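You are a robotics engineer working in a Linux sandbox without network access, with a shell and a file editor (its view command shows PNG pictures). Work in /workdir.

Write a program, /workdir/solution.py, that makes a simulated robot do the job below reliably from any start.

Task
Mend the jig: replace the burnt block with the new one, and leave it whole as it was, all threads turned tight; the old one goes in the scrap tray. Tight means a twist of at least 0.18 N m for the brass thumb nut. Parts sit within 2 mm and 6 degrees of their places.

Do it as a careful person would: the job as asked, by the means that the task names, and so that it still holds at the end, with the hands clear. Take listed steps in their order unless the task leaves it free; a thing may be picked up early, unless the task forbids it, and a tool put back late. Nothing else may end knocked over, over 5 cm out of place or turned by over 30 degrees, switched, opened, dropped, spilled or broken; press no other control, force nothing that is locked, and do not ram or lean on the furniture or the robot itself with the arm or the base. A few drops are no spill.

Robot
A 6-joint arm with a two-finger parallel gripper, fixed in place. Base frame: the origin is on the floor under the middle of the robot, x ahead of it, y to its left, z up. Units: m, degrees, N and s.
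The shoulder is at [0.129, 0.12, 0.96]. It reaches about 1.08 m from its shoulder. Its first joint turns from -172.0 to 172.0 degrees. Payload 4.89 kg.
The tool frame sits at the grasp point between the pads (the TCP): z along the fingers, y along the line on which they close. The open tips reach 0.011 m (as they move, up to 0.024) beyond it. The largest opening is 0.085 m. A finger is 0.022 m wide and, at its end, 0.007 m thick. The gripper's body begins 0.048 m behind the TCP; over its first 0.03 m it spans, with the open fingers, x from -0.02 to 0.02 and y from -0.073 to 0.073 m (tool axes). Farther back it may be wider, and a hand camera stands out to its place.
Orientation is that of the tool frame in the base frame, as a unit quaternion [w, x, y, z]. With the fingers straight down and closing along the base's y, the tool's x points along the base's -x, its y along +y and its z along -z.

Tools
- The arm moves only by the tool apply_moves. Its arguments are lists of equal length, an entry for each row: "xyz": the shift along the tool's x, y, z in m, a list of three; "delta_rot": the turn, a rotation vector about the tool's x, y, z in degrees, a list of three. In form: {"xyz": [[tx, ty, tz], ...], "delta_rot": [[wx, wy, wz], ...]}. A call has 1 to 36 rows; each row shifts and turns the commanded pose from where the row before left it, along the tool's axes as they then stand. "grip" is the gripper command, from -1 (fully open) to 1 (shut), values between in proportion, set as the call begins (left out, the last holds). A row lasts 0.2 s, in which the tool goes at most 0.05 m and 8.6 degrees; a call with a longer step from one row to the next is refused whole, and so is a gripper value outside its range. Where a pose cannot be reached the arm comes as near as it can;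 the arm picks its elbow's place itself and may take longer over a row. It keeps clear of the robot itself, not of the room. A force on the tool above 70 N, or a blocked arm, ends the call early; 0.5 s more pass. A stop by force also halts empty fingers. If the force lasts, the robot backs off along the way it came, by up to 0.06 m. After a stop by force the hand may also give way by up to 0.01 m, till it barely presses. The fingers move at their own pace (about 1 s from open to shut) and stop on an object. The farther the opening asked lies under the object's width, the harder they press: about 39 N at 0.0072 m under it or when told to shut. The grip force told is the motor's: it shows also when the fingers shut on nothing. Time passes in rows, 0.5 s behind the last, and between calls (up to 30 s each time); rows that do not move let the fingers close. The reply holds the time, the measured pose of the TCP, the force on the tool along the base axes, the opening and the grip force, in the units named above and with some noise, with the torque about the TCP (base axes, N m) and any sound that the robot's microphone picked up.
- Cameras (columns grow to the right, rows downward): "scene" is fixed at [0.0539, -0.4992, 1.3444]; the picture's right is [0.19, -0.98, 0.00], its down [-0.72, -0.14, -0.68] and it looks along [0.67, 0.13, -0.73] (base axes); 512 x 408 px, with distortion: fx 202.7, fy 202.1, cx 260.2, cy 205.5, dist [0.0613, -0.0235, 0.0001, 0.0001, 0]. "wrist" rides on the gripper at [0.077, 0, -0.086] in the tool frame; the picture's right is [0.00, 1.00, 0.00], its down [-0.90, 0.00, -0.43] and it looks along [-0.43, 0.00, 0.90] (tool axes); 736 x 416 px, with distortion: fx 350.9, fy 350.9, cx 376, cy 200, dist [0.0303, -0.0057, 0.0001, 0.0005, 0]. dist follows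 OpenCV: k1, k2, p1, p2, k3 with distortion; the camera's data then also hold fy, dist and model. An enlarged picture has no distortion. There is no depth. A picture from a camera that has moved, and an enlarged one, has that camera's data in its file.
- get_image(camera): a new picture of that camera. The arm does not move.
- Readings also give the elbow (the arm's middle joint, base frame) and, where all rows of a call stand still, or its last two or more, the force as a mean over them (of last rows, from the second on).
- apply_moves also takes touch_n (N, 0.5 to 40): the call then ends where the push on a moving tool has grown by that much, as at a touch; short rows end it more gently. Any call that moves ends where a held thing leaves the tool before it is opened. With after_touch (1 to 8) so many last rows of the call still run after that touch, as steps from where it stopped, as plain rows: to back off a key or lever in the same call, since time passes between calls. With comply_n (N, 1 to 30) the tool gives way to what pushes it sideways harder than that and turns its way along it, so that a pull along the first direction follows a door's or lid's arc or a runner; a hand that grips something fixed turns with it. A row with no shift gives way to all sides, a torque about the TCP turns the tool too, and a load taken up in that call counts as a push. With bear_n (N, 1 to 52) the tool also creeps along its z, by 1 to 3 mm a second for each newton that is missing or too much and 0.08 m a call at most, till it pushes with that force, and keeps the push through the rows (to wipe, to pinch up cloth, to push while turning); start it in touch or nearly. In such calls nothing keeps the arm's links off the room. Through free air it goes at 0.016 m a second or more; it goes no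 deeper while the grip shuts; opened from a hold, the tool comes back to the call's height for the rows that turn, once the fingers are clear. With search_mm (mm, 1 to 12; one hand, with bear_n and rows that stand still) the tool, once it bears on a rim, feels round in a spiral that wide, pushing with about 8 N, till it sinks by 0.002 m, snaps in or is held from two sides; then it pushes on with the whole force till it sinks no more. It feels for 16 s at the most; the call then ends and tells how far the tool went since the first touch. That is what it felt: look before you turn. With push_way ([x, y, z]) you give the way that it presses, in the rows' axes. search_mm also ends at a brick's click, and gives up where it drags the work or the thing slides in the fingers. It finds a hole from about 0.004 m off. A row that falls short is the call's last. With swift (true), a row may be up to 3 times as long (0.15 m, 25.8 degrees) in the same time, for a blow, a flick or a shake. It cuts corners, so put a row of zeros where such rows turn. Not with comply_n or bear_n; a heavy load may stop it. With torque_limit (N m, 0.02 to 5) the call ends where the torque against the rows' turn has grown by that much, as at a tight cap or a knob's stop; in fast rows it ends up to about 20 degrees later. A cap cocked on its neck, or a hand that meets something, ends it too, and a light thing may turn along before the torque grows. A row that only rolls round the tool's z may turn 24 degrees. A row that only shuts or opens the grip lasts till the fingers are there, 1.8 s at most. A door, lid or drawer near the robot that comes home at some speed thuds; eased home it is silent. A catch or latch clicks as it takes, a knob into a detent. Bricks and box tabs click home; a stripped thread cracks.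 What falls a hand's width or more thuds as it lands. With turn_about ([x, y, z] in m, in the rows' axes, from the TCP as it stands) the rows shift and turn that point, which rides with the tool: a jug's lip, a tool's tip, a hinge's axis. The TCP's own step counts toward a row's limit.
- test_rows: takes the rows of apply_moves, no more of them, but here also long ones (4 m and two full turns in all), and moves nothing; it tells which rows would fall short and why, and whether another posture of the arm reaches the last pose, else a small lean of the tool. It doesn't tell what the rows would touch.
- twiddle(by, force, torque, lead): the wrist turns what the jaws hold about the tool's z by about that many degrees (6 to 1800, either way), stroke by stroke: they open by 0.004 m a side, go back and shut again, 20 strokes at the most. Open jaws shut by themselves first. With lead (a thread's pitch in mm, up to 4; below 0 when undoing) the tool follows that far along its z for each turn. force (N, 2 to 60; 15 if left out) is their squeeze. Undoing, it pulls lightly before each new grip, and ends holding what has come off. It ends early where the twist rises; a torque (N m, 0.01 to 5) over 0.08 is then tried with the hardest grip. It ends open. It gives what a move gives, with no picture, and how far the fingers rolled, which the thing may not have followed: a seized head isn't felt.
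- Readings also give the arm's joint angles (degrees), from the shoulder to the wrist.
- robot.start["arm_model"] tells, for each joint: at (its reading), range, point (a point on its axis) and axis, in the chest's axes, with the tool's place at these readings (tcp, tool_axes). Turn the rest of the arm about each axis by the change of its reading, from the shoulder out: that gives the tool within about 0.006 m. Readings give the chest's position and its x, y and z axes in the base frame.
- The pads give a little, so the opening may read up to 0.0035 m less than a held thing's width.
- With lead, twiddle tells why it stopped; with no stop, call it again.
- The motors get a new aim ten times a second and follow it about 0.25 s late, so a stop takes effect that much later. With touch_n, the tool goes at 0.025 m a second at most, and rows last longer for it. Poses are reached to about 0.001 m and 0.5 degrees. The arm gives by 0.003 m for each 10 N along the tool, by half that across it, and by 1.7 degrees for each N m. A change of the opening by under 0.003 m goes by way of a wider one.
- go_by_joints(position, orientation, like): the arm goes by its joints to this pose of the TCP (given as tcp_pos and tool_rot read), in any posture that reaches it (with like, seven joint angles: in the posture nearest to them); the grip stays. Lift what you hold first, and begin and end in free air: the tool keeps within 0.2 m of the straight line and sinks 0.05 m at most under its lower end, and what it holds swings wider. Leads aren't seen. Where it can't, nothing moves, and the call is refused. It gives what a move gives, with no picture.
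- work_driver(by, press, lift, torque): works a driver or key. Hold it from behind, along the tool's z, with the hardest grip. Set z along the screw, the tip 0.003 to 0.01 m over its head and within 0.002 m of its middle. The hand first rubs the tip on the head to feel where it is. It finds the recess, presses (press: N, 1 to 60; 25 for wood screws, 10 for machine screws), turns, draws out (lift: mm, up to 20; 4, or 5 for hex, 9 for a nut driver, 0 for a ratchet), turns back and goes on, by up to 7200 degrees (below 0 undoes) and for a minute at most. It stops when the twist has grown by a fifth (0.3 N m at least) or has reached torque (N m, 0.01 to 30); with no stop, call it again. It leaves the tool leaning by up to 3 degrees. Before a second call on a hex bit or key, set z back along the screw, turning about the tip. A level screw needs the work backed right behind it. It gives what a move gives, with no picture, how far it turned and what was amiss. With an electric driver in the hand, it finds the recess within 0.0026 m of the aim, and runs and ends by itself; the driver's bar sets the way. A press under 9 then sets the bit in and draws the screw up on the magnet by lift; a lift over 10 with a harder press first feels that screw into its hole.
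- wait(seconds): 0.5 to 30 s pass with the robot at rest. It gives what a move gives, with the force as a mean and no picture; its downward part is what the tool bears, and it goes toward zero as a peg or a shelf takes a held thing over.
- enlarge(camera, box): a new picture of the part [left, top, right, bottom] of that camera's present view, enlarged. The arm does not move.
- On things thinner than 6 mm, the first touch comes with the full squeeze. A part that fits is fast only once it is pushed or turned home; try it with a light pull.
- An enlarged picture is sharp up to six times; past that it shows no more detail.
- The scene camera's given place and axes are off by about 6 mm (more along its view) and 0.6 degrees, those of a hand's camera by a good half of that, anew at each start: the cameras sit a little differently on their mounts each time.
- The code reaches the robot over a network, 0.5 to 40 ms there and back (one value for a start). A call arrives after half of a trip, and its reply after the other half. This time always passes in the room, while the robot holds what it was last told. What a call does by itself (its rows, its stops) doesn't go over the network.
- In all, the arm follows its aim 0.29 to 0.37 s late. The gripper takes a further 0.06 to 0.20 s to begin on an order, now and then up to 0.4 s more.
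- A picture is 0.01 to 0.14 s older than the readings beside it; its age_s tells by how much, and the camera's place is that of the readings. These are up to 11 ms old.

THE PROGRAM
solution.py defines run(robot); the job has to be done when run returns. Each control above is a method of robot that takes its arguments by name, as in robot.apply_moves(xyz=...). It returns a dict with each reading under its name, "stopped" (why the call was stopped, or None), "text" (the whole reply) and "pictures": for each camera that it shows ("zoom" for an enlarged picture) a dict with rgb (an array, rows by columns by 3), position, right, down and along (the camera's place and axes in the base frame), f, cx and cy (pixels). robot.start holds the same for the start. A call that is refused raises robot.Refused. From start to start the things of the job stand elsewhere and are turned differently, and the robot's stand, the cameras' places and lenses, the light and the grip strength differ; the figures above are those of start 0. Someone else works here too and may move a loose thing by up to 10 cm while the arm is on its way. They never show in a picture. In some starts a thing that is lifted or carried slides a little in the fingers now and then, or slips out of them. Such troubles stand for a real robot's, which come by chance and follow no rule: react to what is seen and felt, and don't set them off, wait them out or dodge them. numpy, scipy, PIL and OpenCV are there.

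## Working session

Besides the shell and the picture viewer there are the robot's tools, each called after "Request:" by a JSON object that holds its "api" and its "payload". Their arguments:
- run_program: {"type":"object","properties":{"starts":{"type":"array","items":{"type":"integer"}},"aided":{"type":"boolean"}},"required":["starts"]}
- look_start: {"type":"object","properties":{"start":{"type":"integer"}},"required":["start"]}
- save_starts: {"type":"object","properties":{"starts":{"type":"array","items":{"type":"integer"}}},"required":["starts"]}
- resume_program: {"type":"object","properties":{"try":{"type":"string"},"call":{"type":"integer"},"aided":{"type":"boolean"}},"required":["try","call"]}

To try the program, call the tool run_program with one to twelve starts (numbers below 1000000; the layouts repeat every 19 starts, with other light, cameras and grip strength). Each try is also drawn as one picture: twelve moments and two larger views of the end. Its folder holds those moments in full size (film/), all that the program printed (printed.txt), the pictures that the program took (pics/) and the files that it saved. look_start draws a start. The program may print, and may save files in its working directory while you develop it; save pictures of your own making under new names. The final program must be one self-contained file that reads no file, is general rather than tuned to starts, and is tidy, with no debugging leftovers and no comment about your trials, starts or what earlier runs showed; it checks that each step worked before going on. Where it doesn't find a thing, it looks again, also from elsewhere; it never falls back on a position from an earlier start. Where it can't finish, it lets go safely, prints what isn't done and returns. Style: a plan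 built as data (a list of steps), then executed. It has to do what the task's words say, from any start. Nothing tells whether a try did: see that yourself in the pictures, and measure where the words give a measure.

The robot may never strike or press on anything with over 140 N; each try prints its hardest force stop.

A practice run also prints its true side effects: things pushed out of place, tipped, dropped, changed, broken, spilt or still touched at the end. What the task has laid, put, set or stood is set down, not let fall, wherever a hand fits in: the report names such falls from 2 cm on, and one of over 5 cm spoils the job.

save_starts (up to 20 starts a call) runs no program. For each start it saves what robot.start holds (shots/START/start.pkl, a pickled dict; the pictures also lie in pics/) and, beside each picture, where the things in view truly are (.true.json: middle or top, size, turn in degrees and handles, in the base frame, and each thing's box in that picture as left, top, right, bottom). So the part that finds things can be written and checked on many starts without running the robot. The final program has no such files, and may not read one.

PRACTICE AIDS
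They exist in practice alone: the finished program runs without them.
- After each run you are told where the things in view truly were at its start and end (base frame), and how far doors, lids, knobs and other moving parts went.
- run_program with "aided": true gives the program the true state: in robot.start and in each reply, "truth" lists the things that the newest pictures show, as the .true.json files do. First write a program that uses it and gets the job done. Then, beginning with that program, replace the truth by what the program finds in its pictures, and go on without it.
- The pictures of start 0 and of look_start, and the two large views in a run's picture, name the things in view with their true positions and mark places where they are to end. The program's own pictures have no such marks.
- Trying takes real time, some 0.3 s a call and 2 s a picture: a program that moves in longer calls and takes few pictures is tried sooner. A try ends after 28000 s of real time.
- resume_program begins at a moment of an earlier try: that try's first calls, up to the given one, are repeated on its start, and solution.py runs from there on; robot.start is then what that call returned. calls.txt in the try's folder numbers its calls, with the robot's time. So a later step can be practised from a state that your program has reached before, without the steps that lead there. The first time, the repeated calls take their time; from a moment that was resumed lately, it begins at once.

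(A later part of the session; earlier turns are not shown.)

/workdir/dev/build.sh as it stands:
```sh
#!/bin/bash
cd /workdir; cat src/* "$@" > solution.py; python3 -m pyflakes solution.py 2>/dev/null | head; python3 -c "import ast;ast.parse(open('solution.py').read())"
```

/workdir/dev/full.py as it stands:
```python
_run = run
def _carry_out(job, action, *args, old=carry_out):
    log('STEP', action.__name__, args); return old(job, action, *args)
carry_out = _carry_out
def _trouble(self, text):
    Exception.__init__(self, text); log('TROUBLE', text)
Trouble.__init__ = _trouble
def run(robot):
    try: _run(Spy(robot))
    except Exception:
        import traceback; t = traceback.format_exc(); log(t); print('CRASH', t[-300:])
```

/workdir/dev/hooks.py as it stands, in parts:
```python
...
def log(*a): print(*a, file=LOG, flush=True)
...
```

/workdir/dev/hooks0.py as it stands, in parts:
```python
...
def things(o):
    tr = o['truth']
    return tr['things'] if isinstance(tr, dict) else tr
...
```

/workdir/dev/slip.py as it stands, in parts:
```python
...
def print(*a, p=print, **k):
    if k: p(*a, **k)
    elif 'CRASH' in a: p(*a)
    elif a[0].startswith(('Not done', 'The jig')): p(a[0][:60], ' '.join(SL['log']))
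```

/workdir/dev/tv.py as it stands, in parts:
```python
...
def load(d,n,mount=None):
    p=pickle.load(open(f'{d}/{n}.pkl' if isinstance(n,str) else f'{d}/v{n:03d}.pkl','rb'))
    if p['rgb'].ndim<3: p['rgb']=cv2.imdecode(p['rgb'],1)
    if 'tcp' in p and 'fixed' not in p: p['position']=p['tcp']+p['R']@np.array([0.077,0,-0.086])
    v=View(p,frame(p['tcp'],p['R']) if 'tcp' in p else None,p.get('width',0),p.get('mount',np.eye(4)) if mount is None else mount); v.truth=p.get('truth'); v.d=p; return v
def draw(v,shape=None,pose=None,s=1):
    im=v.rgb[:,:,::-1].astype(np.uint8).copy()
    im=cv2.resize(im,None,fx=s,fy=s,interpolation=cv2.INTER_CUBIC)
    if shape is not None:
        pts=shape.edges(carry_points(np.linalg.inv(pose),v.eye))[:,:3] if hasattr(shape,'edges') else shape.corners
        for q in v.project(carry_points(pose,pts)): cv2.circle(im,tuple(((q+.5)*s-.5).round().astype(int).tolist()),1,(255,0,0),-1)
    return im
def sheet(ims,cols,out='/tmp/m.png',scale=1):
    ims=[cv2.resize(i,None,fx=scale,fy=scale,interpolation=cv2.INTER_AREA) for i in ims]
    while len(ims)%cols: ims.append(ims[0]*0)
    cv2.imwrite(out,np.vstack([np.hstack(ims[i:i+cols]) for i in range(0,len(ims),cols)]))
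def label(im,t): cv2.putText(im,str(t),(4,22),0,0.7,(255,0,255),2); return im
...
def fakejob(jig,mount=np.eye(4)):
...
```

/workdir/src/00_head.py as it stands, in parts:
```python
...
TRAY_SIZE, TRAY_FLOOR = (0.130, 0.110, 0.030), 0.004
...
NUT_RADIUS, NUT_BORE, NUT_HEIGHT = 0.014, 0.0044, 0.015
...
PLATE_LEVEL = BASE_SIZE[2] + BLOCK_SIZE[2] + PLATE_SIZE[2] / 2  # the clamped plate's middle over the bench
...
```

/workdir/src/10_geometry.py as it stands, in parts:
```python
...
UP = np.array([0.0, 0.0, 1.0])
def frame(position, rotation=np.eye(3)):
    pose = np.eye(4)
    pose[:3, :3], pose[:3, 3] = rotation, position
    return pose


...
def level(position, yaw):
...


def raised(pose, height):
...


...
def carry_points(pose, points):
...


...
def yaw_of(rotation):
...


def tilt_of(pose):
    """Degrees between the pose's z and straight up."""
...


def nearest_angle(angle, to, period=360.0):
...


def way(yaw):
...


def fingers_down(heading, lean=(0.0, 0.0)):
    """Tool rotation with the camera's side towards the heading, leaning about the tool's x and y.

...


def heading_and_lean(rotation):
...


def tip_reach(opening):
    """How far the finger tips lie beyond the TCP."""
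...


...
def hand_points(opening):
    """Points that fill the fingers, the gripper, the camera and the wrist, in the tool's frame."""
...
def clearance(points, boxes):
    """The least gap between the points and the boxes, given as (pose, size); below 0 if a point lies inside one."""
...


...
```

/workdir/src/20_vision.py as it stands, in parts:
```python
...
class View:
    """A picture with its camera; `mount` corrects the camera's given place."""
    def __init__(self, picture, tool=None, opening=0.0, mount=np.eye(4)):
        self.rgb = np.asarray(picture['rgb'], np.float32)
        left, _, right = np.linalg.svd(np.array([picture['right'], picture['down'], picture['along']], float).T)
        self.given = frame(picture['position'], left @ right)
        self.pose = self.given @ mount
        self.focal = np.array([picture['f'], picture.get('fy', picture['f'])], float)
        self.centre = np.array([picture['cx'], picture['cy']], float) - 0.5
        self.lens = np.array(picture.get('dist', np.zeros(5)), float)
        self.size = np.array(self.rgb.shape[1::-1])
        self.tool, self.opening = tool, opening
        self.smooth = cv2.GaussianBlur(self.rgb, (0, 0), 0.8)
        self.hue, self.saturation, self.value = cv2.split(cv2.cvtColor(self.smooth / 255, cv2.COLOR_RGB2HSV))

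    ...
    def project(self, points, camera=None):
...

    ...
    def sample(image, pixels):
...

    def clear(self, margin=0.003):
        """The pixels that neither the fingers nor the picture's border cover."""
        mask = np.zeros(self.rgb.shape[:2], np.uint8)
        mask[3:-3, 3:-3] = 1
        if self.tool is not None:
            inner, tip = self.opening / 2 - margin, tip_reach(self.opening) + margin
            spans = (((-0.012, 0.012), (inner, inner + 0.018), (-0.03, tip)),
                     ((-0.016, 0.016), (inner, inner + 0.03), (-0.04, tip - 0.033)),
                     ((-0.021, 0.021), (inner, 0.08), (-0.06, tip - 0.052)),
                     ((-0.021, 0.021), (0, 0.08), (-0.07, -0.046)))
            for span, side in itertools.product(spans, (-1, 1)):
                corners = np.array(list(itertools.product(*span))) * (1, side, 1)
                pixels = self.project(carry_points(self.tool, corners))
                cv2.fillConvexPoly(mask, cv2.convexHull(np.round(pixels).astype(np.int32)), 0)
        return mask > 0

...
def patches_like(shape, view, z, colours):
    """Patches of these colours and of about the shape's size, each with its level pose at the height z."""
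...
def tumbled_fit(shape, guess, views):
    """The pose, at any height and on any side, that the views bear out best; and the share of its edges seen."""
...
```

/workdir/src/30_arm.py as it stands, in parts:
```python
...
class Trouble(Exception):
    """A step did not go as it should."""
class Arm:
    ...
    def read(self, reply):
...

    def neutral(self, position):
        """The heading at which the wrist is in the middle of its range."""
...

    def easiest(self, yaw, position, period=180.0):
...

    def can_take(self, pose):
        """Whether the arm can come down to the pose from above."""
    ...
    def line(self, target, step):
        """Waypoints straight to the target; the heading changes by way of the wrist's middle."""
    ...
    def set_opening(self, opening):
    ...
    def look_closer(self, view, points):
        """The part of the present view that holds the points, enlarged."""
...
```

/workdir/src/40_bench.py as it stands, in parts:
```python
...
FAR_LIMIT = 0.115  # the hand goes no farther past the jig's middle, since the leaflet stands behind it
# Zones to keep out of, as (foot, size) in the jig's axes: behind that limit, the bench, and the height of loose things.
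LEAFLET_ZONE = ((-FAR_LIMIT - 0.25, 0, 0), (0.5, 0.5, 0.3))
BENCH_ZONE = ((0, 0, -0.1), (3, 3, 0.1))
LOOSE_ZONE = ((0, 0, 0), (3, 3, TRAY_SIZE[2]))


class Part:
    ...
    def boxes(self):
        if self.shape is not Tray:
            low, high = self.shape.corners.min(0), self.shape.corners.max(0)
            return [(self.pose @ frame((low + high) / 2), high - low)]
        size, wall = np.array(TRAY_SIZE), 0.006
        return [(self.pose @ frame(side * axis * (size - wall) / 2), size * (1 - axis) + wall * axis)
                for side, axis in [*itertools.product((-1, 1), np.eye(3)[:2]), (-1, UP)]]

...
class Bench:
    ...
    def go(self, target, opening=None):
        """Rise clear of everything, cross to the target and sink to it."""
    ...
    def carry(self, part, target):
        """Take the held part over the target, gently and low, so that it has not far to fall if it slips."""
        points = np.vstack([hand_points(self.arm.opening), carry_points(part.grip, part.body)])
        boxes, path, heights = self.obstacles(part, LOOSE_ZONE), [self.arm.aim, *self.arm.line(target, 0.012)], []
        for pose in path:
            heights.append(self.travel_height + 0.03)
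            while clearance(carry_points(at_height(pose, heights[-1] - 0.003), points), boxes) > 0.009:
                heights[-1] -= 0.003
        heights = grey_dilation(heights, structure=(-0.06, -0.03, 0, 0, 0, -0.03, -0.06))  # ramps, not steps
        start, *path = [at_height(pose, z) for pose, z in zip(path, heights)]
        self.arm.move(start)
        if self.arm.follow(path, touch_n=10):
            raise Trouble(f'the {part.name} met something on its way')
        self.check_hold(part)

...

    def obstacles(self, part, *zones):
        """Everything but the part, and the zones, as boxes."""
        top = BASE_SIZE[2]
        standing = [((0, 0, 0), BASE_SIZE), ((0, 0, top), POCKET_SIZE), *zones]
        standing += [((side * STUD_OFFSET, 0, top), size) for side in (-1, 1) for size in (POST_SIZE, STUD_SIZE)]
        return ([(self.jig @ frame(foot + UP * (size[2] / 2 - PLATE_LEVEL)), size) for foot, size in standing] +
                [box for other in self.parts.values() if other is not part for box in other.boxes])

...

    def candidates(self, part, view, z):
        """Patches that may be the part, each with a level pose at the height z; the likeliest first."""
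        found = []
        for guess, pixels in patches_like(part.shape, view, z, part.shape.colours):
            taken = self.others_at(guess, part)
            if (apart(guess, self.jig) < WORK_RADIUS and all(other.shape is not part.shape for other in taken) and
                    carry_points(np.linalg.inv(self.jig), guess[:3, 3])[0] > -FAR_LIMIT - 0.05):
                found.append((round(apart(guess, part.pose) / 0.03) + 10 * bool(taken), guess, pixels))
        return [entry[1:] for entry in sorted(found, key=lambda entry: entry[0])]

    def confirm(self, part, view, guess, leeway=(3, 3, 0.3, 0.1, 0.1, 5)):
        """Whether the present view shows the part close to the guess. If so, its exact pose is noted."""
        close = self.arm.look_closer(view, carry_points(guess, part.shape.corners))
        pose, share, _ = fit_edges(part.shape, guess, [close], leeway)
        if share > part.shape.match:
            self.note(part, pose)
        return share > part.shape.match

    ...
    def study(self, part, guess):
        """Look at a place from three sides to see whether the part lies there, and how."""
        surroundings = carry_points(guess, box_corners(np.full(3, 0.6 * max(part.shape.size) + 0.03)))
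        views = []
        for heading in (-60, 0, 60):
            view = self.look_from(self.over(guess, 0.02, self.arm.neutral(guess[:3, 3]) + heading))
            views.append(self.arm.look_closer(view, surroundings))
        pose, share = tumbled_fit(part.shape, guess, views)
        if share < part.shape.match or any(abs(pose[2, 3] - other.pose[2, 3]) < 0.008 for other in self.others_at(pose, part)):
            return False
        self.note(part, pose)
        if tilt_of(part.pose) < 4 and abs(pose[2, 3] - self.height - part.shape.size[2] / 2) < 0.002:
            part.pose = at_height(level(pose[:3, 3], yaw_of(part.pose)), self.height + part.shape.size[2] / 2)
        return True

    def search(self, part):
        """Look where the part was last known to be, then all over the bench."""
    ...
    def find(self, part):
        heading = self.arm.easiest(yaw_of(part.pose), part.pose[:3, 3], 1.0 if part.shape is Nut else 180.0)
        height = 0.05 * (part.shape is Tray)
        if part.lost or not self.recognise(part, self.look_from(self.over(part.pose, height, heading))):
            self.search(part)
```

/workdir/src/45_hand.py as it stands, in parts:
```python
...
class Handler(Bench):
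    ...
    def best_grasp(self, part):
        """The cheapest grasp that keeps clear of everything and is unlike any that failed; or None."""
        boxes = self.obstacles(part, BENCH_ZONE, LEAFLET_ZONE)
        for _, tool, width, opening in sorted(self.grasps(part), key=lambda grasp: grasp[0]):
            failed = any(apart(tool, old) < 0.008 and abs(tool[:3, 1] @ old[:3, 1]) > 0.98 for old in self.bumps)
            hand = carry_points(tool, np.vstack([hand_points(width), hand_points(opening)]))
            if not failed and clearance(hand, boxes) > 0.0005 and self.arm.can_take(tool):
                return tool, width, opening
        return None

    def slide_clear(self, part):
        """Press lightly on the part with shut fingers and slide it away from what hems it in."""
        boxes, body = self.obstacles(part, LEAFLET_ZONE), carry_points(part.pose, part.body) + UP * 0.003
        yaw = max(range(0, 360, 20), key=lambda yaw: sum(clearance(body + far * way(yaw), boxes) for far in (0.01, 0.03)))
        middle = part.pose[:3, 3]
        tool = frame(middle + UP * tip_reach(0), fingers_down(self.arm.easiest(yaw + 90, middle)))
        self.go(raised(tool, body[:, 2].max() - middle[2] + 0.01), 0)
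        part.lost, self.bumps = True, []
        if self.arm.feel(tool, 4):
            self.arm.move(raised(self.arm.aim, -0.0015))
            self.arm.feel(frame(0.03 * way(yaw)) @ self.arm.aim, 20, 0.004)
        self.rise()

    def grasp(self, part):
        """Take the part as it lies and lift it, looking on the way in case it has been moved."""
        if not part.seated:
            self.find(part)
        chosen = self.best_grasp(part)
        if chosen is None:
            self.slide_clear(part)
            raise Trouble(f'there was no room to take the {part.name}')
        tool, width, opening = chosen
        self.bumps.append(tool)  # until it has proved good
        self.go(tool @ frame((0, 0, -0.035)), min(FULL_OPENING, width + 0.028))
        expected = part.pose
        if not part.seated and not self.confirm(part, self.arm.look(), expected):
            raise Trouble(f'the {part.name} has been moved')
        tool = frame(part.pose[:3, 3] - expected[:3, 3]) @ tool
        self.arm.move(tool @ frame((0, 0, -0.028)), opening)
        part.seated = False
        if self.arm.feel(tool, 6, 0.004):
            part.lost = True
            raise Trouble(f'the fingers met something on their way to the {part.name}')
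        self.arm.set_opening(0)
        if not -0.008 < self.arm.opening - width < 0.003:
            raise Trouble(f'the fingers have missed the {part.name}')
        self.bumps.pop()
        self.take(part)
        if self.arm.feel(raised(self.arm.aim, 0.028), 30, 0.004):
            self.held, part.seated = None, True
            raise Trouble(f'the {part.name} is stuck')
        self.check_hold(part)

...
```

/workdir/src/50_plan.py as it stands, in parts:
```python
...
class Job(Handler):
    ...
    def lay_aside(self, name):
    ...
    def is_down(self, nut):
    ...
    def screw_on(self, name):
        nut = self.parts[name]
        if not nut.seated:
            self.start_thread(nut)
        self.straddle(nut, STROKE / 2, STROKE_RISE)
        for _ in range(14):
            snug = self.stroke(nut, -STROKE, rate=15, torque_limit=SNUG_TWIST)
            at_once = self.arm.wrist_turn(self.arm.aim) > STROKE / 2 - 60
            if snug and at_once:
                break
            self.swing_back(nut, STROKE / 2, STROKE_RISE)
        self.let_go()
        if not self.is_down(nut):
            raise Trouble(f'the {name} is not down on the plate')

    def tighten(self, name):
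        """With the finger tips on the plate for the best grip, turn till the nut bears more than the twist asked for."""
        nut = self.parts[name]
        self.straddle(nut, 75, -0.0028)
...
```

```bash
cd /workdir; sed -n 764,774p runs/029_start4/log.txt | cut -c1-170; grep -B4 -m1 "falls short" runs/029_start15/log.txt | cut -c1-260; cat > /tmp/a.py <<'EOF'
exec(open('dev/tv.py').read())
ims=[cv2.resize(draw(load('runs/029_start4',165)),(644,364)), cv2.resize(draw(load('runs/029_start15',27)),(644,364))]
for s in (4,15,3,12):
    f=sorted(glob.glob(f'shots/{s}/**/*scene.png',recursive=True))[0]
    ims.append(cv2.resize(cv2.imread(f),(644,513))[60:424])
sheet(ims,2)
EOF
python3 /tmp/a.py
```

```text
   edges Nut at [ 771.11 -552.14  753.22] yaw -87.7 moved [-0.11  0.07  0.35  0.94  2.52  0.12] share 0.50
   edges Nut at [ 769.53 -552.01  752.08] yaw -174.1 moved [  0.6   -0.87  -0.33 -16.49  -8.84   5.34] share 0.65
   edges Nut at [ 767.76 -551.52  757.18] yaw 79.1 moved [-0.01  0.24 -0.48  7.27  3.09 -2.84] share 0.54
   edges Nut at [ 770.15 -552.37  751.88] yaw -137.2 moved [  0.23  -0.8    1.04 -16.84  -4.08   2.68] share 0.51
STUDY far nut view 170 True guess [ 763.01 -548.09  770.29] got [ 769.55 -551.98  756.77] tilt 178 true ([0.77, -0.552, 0.757], 180, [0.75, 0.765])
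648 t1088 go.move.follow r10 p[ 769.4 -550.7  867.6] h-229.7 l[ 0.1 -0. ] F[ 0.8  0.8 -0.3] T[-0.01 -0.02  0.02] w0.0 g33 
649 t1089 go.move.follow r2 p[ 771.7 -551.9  801.5] h-229.5 l[ 0.1 -0. ] F[ 0.9 -0.4 -0.2] T[ 0.01 -0.01  0.01] w0.0 g33 
650 t1092 slide_clear.feel.follow r11 p[ 770.1 -551.8  780.7] h-229.5 l[ 0.1 -0. ] F[0.9 0.1 0.2] T[0.   0.01 0.01] w0.0 g33 
651 t1093 rise.move.follow r3 p[ 767.7 -549.   869.9] h-229.5 l[ 0.1 -0. ] F[ 1.2 -0.2 -0.2] T[-0.02  0.    0.  ] w0.0 g34 
TROUBLE there was no room to take the far nut
652 t1094 carry_out.regroup.rest r0 p[ 767.6 -549.   869.8] h-229.5 l[ 0.1 -0. ] F[ 0.1 -0.  -0. ] T[-0.01  0.01 -0.01] w0.0 g33 
STUDY far nut view 30 True guess [ 771.   -601.24  770.3 ] got [ 778.93 -605.42  756.42] tilt 178 true ([0.778, -0.605, 0.757], 180, [0.75, 0.765])
161 t326 go.move.follow r14 p[ 755.1 -592.7  872.4] h-239.1 l[ 0.1 -0.3] F[-0.4  0.1 -0.4] T[-0.02 -0.01  0.  ] w0.0 g32 out of reach, approached as far as the arm can: row 11 (row 11: joint 3 at its end (1 is at the shoulder); short by 0.007 m and 7.0 degrees
162 t327 go.move.follow r4 p[ 758.9 -594.5  854.6] h-246.7 l[-0.4 -0.4] F[-0.1 -0.3 -0.4] T[ 0.01 -0.02  0.  ] w0.0 g32 out of reach, approached as far as the arm can: row 2 (row 2: joint 3 at its end (1 is at the shoulder); short by 0.02 m and 8.0 degrees)
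163 t331 slide_clear.feel.follow r36 p[ 764.1 -596.2  825.8] h-255.6 l[-0.3 -0.6] F[ 0.8 -0.3 -0.1] T[-0.04  0.02  0.01] w0.0 g32 out of reach, approached as far as the arm can: row 16 (row 16: joint 3 at its end (1 is at the shoulder); short by 0.004 m and 1.
TROUBLE the arm falls short
```

View /tmp/m.png

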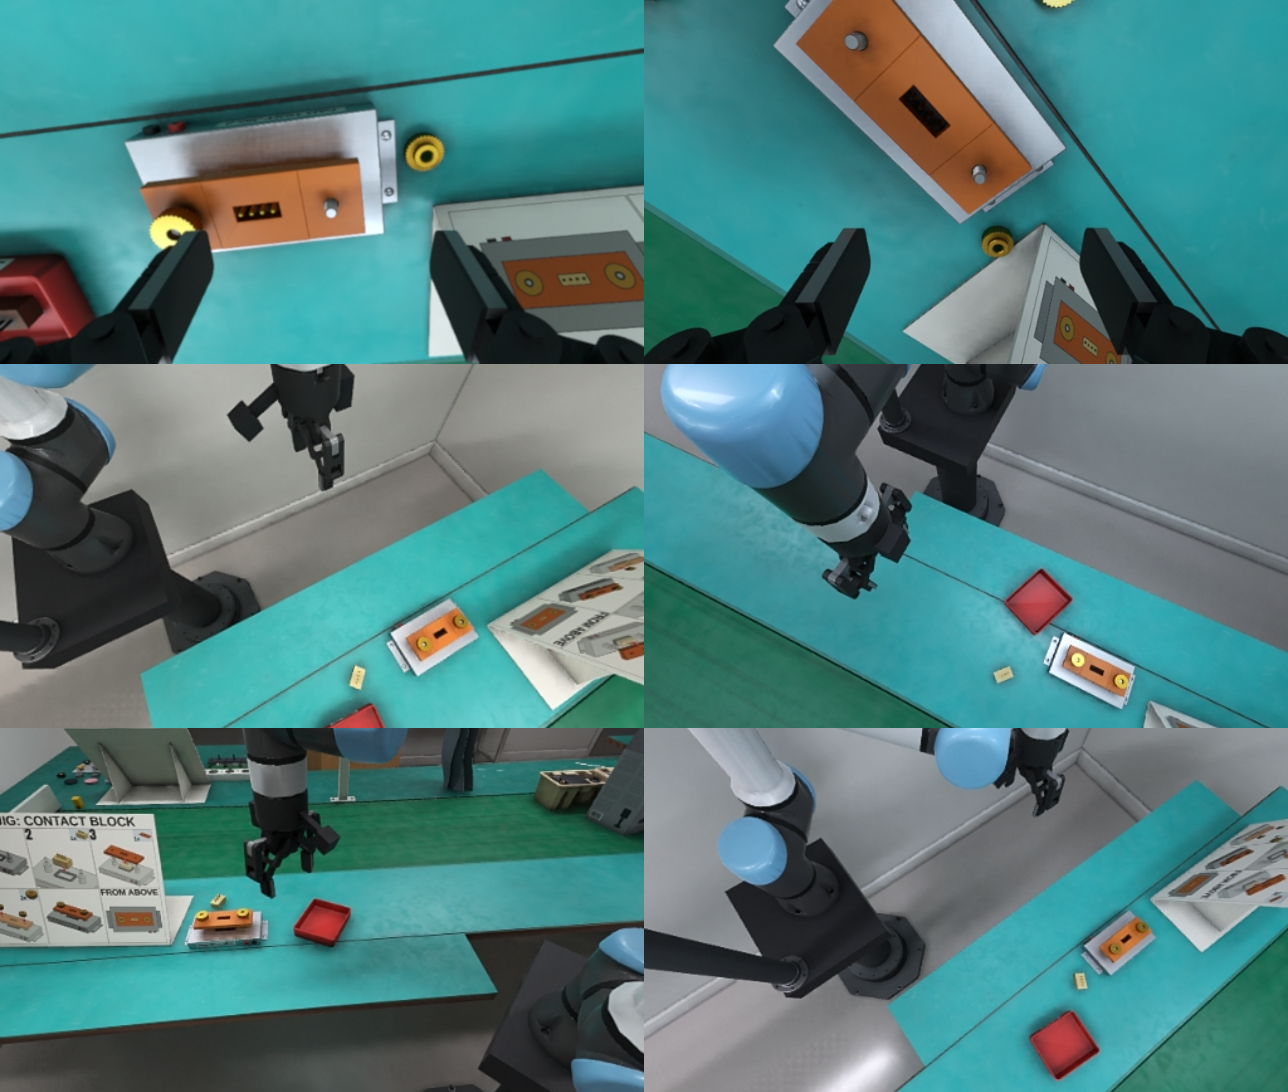

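```bash
cd /workdir; ls shots/0 shots/0/pics; cat > /tmp/a.py <<'EOF'
exec(open('dev/tv.py').read())
import json
ims=[]
for s in range(19):
    st=pickle.load(open(f'shots/{s}/start.pkl','rb'))
    v=View(st['pictures']['scene'])
    T=json.load(open(sorted(glob.glob(f'shots/{s}/**/*scene*.true.json',recursive=True))[0])); T=T['things'] if isinstance(T,dict) else T
    P=[t for t in T if 'plate' in t['name']]
    if not P: continue
    p=P[0]; yaw=[v_ for k,v_ in p.items() if k.startswith(('turn','yaw'))][0]
    j=fakejob(level(p['centre'],yaw)); side=math.copysign(1, nearest_angle(j.arm.neutral(j.jig[:3, 3]) - yaw_of(j.jig), 0))
    g=np.stack(np.meshgrid(np.arange(0.1,-0.3,-0.0015),np.arange(-0.2,0.15,0.0015)*side,[-PLATE_LEVEL]),-1)[:,:,0]
    im=v.sample(v.rgb,v.project(carry_points(j.jig,g)))[:,:,::-1].astype(np.uint8).copy()
    for x in (0,-0.115,-0.2): cv2.line(im,(int((0.1-x)/0.0015),0),(int((0.1-x)/0.0015),400),(0,0,255),1)
    cv2.line(im,(0,133),(400,133),(0,0,255),1)
    ims.append(label(im,s))
sheet(ims,5)
EOF
python3 /tmp/a.py
```

```text
shots/0:
pics
start.pkl

shots/0/pics:
000_scene.json
000_scene.png
000_scene.true.json
000_wrist.json
000_wrist.png
000_wrist.true.json
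```

View /tmp/m.png

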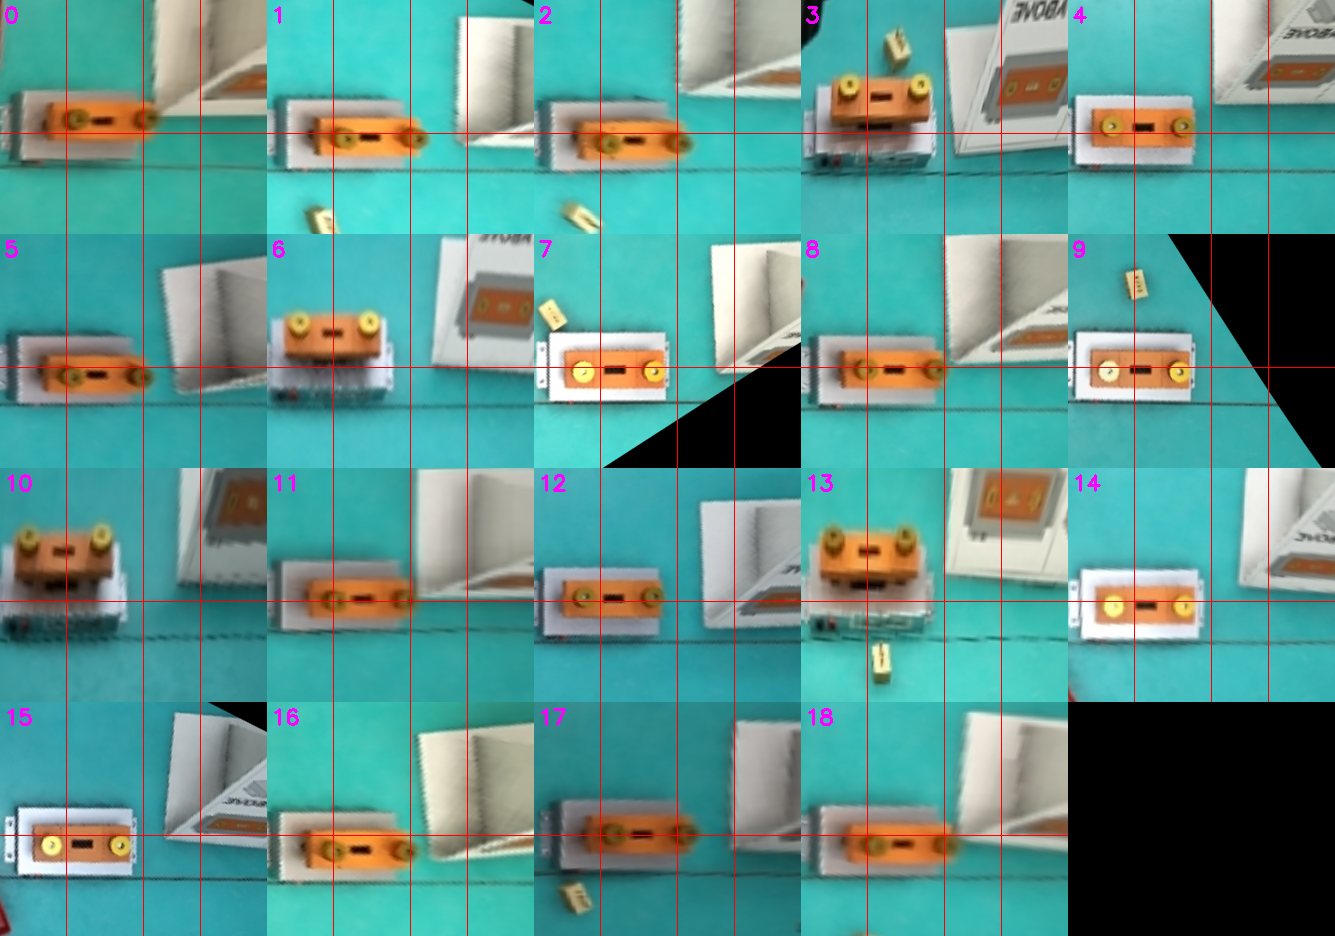

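```bash
cd /workdir; rm -rf src_old3; cp -r src src_old3; python3 - <<'EOF'
import re
def sub(f,a,b):
    s=open(f).read(); assert s.count(a)==1,(f,a,s.count(a)); open(f,'w').write(s.replace(a,b))
V,B,H,P='src/20_vision.py','src/40_bench.py','src/45_hand.py','src/50_plan.py'
# views can hide known things
sub(V,"""        self.tool, self.opening = tool, opening
""","""        self.tool, self.opening = tool, opening
        self.hidden = []  # things to be overlooked, each as points whose hull is its outline
""")
sub(V,'''        """The pixels that neither the fingers nor the picture's border cover."""
        mask = np.zeros(self.rgb.shape[:2], np.uint8)
        mask[3:-3, 3:-3] = 1
''','''        """The pixels that are not covered by the fingers, the hidden things or the picture's border."""
        mask, covers = np.zeros(self.rgb.shape[:2], np.uint8), list(self.hidden)
        mask[3:-3, 3:-3] = 1
''')
sub(V,"""            for span, side in itertools.product(spans, (-1, 1)):
                corners = np.array(list(itertools.product(*span))) * (1, side, 1)
                pixels = self.project(carry_points(self.tool, corners))
                cv2.fillConvexPoly(mask, cv2.convexHull(np.round(pixels).astype(np.int32)), 0)
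""","""            covers += [carry_points(self.tool, np.array(list(itertools.product(*span))) * (1, side, 1))
                       for span in spans for side in (-1, 1)]
        for points in covers:
            cv2.fillConvexPoly(mask, cv2.convexHull(np.round(self.project(points)).astype(np.int32)), 0)
""")
sub(B,"""# Zones to keep out of, as (foot, size) in the jig's axes: behind that limit, the bench, and the height of loose things.
LEAFLET_ZONE = ((-FAR_LIMIT - 0.25, 0, 0), (0.5, 0.5, 0.3))
BENCH_ZONE = ((0, 0, -0.1), (3, 3, 0.1))
LOOSE_ZONE = ((0, 0, 0), (3, 3, TRAY_SIZE[2]))
""","""# Zones to keep out of, as (foot, size) in the jig's axes.
LEAFLET_ZONE = ((-FAR_LIMIT - 0.25, 0, 0.07), (0.5, 0.5, 0.3))  # only leaning fingers may reach in under it
BENCH_ZONE = ((0, 0, -0.1), (3, 3, 0.1))
LOOSE_ZONE = ((0, 0, 0), (3, 3, TRAY_SIZE[2]))  # as high as any loose thing
""")
sub(B,"""        if self.shape is not Tray:
            low, high""","""        if self.shape is Nut:
            return [(self.pose @ level((0, 0, 0), yaw), (0.027, 0.011, NUT_HEIGHT)) for yaw in (0, 45, 90, 135)]
        if self.shape is not Tray:
            low, high""")
sub(B,'''    def obstacles(self, part, *zones):
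        """Everything but the part, and the zones, as boxes."""''','''    def obstacles(self, parts, *zones):
        """Everything but these parts, and the zones, as boxes."""''')
sub(B,"if other is not part for box in other.boxes]","if other not in parts for box in other.boxes]")
sub(B,"self.obstacles(part, LOOSE_ZONE)","self.obstacles([part], LOOSE_ZONE)")
sub(B,'''    def candidates(self, part, view, z):
        """Patches that may be the part, each with a level pose at the height z; the likeliest first."""
        found = []
        for guess, pixels in patches_like(part.shape, view, z, part.shape.colours):
''','''    def without_twin(self, part, view):
        """The view with the part's twin hidden, so that the two are told apart even where they touch."""
        view.hidden = [carry_points(other.pose, 1.1 * other.shape.corners) for other in self.parts.values()
                       if other is not part and other.shape is part.shape and not other.lost]
        return view

    def candidates(self, part, view, z):
        """Patches that may be the part, each with a level pose at the height z; the likeliest first."""
        found = []
        for guess, pixels in patches_like(part.shape, self.without_twin(part, view), z, part.shape.colours):
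''')
sub(B,"""        close = self.arm.look_closer(view, carry_points(guess, part.shape.corners))
""","""        close = self.without_twin(part, self.arm.look_closer(view, carry_points(guess, part.shape.corners)))
""")
sub(B,"views.append(self.arm.look_closer(view, surroundings))","views.append(self.without_twin(part, self.arm.look_closer(view, surroundings)))")
sub(B,"""        height = 0.05 * (part.shape is Tray)
        if part.lost or""","""        height = 0.05 * (part.shape is Tray)
        part.lost |= tilt_of(part.pose) > 4
        if part.lost or""")
sub(H,"""        boxes = self.obstacles(part, BENCH_ZONE, LEAFLET_ZONE)
        for _, tool""","""        boxes = self.obstacles([part], BENCH_ZONE, LEAFLET_ZONE)
        for _, tool""")
sub(H,"self.obstacles(part, BENCH_ZONE, LEAFLET_ZONE)\n        points","self.obstacles([part], BENCH_ZONE, LEAFLET_ZONE)\n        points")
sub(H,"""        boxes, body = self.obstacles(part, LEAFLET_ZONE), carry_points(part.pose, part.body) + UP * 0.003
        yaw = max(range(0, 360, 20), key=lambda yaw: sum(clearance(body + far * way(yaw), boxes) for far in (0.01, 0.03)))
        middle = part.pose[:3, 3]
        tool = frame(middle + UP * tip_reach(0), fingers_down(self.arm.easiest(yaw + 90, middle)))
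        self.go(""","""        middle, body = part.pose[:3, 3], carry_points(part.pose, part.body) + UP * 0.003
        heavy = self.obstacles([other for other in self.parts.values() if other.shape is not Tray])
        boxes = self.obstacles([part], LEAFLET_ZONE)

        def room(yaw):
            ends = [body + far * way(yaw) for far in (0.01, 0.03)]
            return sum(min(0.02, clearance(end, heavy)) + 0.3 * clearance(end, boxes) for end in ends)

        yaw = max(range(0, 360, 20), key=room)
        tool = frame(middle + UP * tip_reach(0), fingers_down(self.arm.easiest(yaw + 90, middle)))
        if clearance(carry_points(raised(tool, 0.03), hand_points(0)), boxes) < 0 or not self.arm.can_take(tool):
            raise Trouble(f'the {part.name} is out of reach')
        self.go(""")
sub(H,"""        self.arm.set_opening(0)
        if not -0.008""","""        self.arm.set_opening(max(0, width - 0.016))
        if not -0.008""")
sub(H,"""        if not -0.008 < self.arm.opening - width < 0.003:""","""        if not self.arm.grips or not -0.008 < self.arm.opening - width < 0.003:""")
sub(P,"""        if not self.is_down(nut):
            raise Trouble(f'the {name} is not down on the plate')

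    def tighten""","""        if not self.is_down(nut):
            self.lay_aside(name)
            nut.lost = True
            raise Trouble(f'the {name} did not go down on the plate')

    def tighten""")
EOF
cat > /tmp/a.py <<'EOF'
exec(open('dev/tv.py').read())
def job_from(v):
    j=fakejob(v.d['jig'],v.d['mount']); 
    shapes={'near nut':Nut,'far nut':Nut,'plate':Plate,'burnt block':BurntBlock,'new block':Block,'tray':Tray}
    for k,(pose,grip,seated) in v.d['parts'].items():
        p=Part(k,shapes[k],pose,seated); j.parts[k]=p
    return j
for d,n in (('runs/029_start8',17),('runs/029_start16',24)):
    L=open(d+'/log.txt').read().split('\n')
    import re
    ns=[int(m[1]) for l in L for m in [re.match(r'\s+view (\d+) search.look_from',l)] if m and int(m[1])>=n][:4]
    print([l[:110] for l in L if l.startswith('STUDY far')][:3])
    for k in ns:
        v=load(d,k); j=job_from(v); p=j.parts['far nut']; p.lost=True
        print(k,[(g[:2,3]*1e3).round() for g,_ in j.candidates(p,v,j.height+0.02)[:4]],[(t['centre'],t['tilt']) for t in v.truth if 'nut' in t['name']],j.parts['near nut'].pose[:3,3]*1e3)
EOF
python3 /tmp/a.py
```

```text
['STUDY far nut view 23 False guess [ 666.48 -398.99  770.31] got [ 643.47 -472.24  819.71] tilt 0 true ([0.648,', 'STUDY far nut view 30 False guess [ 520.27 -375.78  770.31] got [ 643.47 -472.24  819.71] tilt 0 true ([0.648,', 'STUDY far nut view 41 False guess [ 629.74 -398.92  770.31] got [ 643.47 -472.24  819.71] tilt 0 true ([0.648,']
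17 [array([ 668., -399.]), array([ 667., -399.]), array([ 667., -399.])] [([0.67, -0.398, 0.763], 62), ([0.648, -0.405, 0.757], 0)] [ 647.16 -404.81  757.8 ]
24 [array([ 668., -398.]), array([ 667., -398.]), array([ 667., -399.]), array([ 520., -376.])] [([0.67, -0.398, 0.763], 62), ([0.648, -0.405, 0.757], 0)] [ 647.16 -404.81  757.8 ]
31 [array([ 668., -398.]), array([ 667., -398.]), array([ 668., -398.]), array([ 516., -374.])] [([0.67, -0.398, 0.763], 62), ([0.648, -0.405, 0.757], 0)] [ 647.16 -404.81  757.8 ]
32 [] [([0.67, -0.398, 0.763], 62), ([0.648, -0.405, 0.757], 0)] [ 647.16 -404.81  757.8 ]
['STUDY far nut view 30 False guess [ 479.66 -622.59  769.66] got [ 643.5  -522.28  818.16] tilt 0 true ([0.66, ', 'STUDY far nut view 37 False guess [ 660.35 -470.63  769.66] got [ 643.5  -522.28  818.16] tilt 0 true ([0.66, ', 'STUDY far nut view 45 False guess [ 686.63 -602.58  769.66] got [ 643.5  -522.28  818.16] tilt 0 true ([0.66, ']
24 [array([ 659., -471.]), array([ 480., -623.]), array([ 480., -623.])] [([0.66, -0.47, 0.757], 0), ([0.643, -0.447, 0.757], 0)] [ 644.03 -448.65  757.14]
31 [array([ 660., -470.]), array([ 660., -471.]), array([ 660., -469.]), array([ 478., -622.])] [([0.66, -0.47, 0.757], 0), ([0.643, -0.447, 0.757], 0)] [ 644.03 -448.65  757.14]
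38 [array([ 655., -470.]), array([ 654., -470.]), array([ 657., -469.]), array([ 474., -621.])] [([0.66, -0.47, 0.757], 0), ([0.643, -0.447, 0.757], 0)] [ 644.03 -448.65  757.14]
39 [array([ 687., -603.]), array([ 476., -626.]), array([ 476., -626.])] [([0.66, -0.47, 0.757], 0), ([0.643, -0.447, 0.757], 0)] [ 644.03 -448.65  757.14]
```

```bash
cd /workdir; cat >> dev/tv.py <<'EOF'
def job_from(v):
    j=fakejob(v.d['jig'],v.d['mount'])
    shapes={'near nut':Nut,'far nut':Nut,'plate':Plate,'burnt block':BurntBlock,'new block':Block,'tray':Tray}
    for k,(pose,grip,seated) in v.d['parts'].items(): j.parts[k]=Part(k,shapes[k],pose,seated)
    return j
EOF
cat > /tmp/a.py <<'EOF'
exec(open('dev/tv.py').read())
ims=[]
for d,n,g in (('runs/029_start8',23,(.667,-.399,.77)),('runs/029_start16',37,(.660,-.4706,.77))):
    vs=[load(d,k) for k in (n-4,n-2,n)]; j=job_from(vs[-1]); p=j.parts['far nut']; p.lost=True
    vs=[j.without_twin(p,v) for v in vs]
    t=time.time(); pose,share=tumbled_fit(Nut,level(g,0),vs); print(pose[:3,3]*1e3,tilt_of(pose),share,time.time()-t,[(t['centre'],t['tilt']) for t in vs[-1].truth if 'nut' in t['name']])
    for v in vs:
        im=draw(v,Nut,pose); im[~v.clear()]//=2; ims.append(cv2.resize(im,(420,360)))
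    p.pose=pose; t=time.time(); r=j.best_grasp(p); print(r and (heading_and_lean(r[0][:3,:3]),r[1:]),time.time()-t)
sheet(ims,3)
# behind the jig
for d,n in (('runs/029_start4',164),('runs/029_start15',31),('runs/029_start4',171)):
    v=load(d,n); j=job_from(v); p=j.parts['far nut']; t=time.time(); r=j.best_grasp(p); print(carry_points(np.linalg.inv(j.jig),p.pose[:3,3])*1e3,r and (heading_and_lean(r[0][:3,:3]),r[1:]),time.time()-t)
EOF
python3 /tmp/a.py
```

```text
[ 669.47 -397.41  763.89] 62.375708998326616 0.9159159159159159 13.536951065063477 [([0.67, -0.398, 0.763], 62), ([0.648, -0.405, 0.757], 0)]
((14.966055890162878, array([-3.71, 14.98])), (np.float64(0.02789345154656888), np.float64(0.04389345154656888))) 0.80242919921875
[ 660.81 -469.65  756.38] 1.5484665404234783 0.8834688346883469 20.48531723022461 [([0.66, -0.47, 0.757], 0), ([0.643, -0.447, 0.757], 0)]
((-226.8170692019802, array([-0.33, -1.51])), (np.float64(0.02800000000000001), np.float64(0.04400000000000001))) 0.2958071231842041
[-142.81   -9.02  -39.46] None 5.369938850402832
[-129.05   45.39  -40.88] None 5.850477933883667
[-119.79   -8.08  -40.52] None 5.3159873485565186
```

View /tmp/m.png

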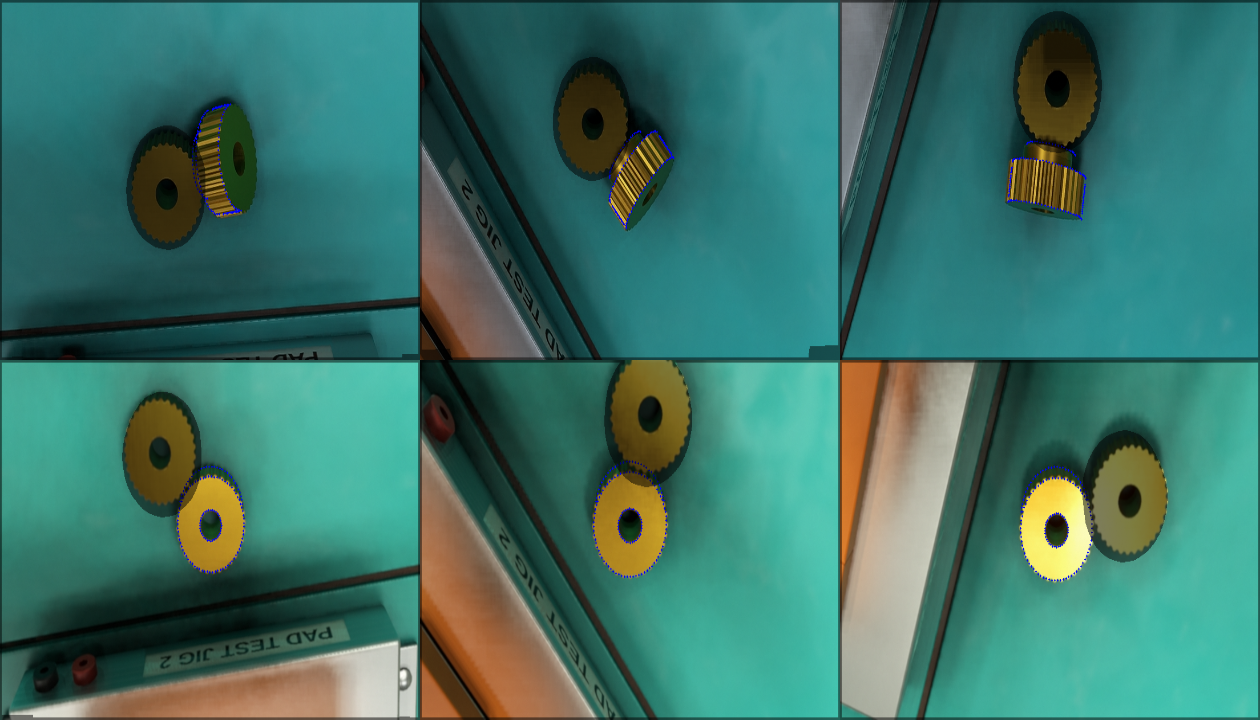

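```bash
cd /workdir; python3 - <<'EOF'
def sub(f,a,b):
    s=open(f).read(); assert s.count(a)==1,(f,a,s.count(a)); open(f,'w').write(s.replace(a,b))
sub('src/40_bench.py',"LEAFLET_ZONE = ((-FAR_LIMIT - 0.25, 0, 0.07), (0.5, 0.5, 0.3))  # only leaning fingers may reach in under it","LEAFLET_ZONE = ((-FAR_LIMIT - 0.27, 0, 0.07), (0.5, 0.5, 0.3))  # the fingers may reach in under it for a fallen part")
EOF
cat > /tmp/a.py <<'EOF'
exec(open('dev/tv.py').read())
for d,n in (('runs/029_start4',164),('runs/029_start15',31),('runs/029_start4',171)):
    v=load(d,n); j=job_from(v); p=j.parts['far nut']; t=time.time(); r=j.best_grasp(p); print(carry_points(np.linalg.inv(j.jig),p.pose[:3,3])*1e3,r and (heading_and_lean(r[0][:3,:3]),r[1:]),time.time()-t)
EOF
python3 /tmp/a.py; dev/build.sh dev/hooks.py dev/full.py dev/slip.py; rm -f runs/02[0-3]_*/v*.pkl
```

```text
[-142.81   -9.02  -39.46] None 4.944222450256348
[-129.05   45.39  -40.88] None 5.278783798217773
[-119.79   -8.08  -40.52] None 5.109102249145508
```

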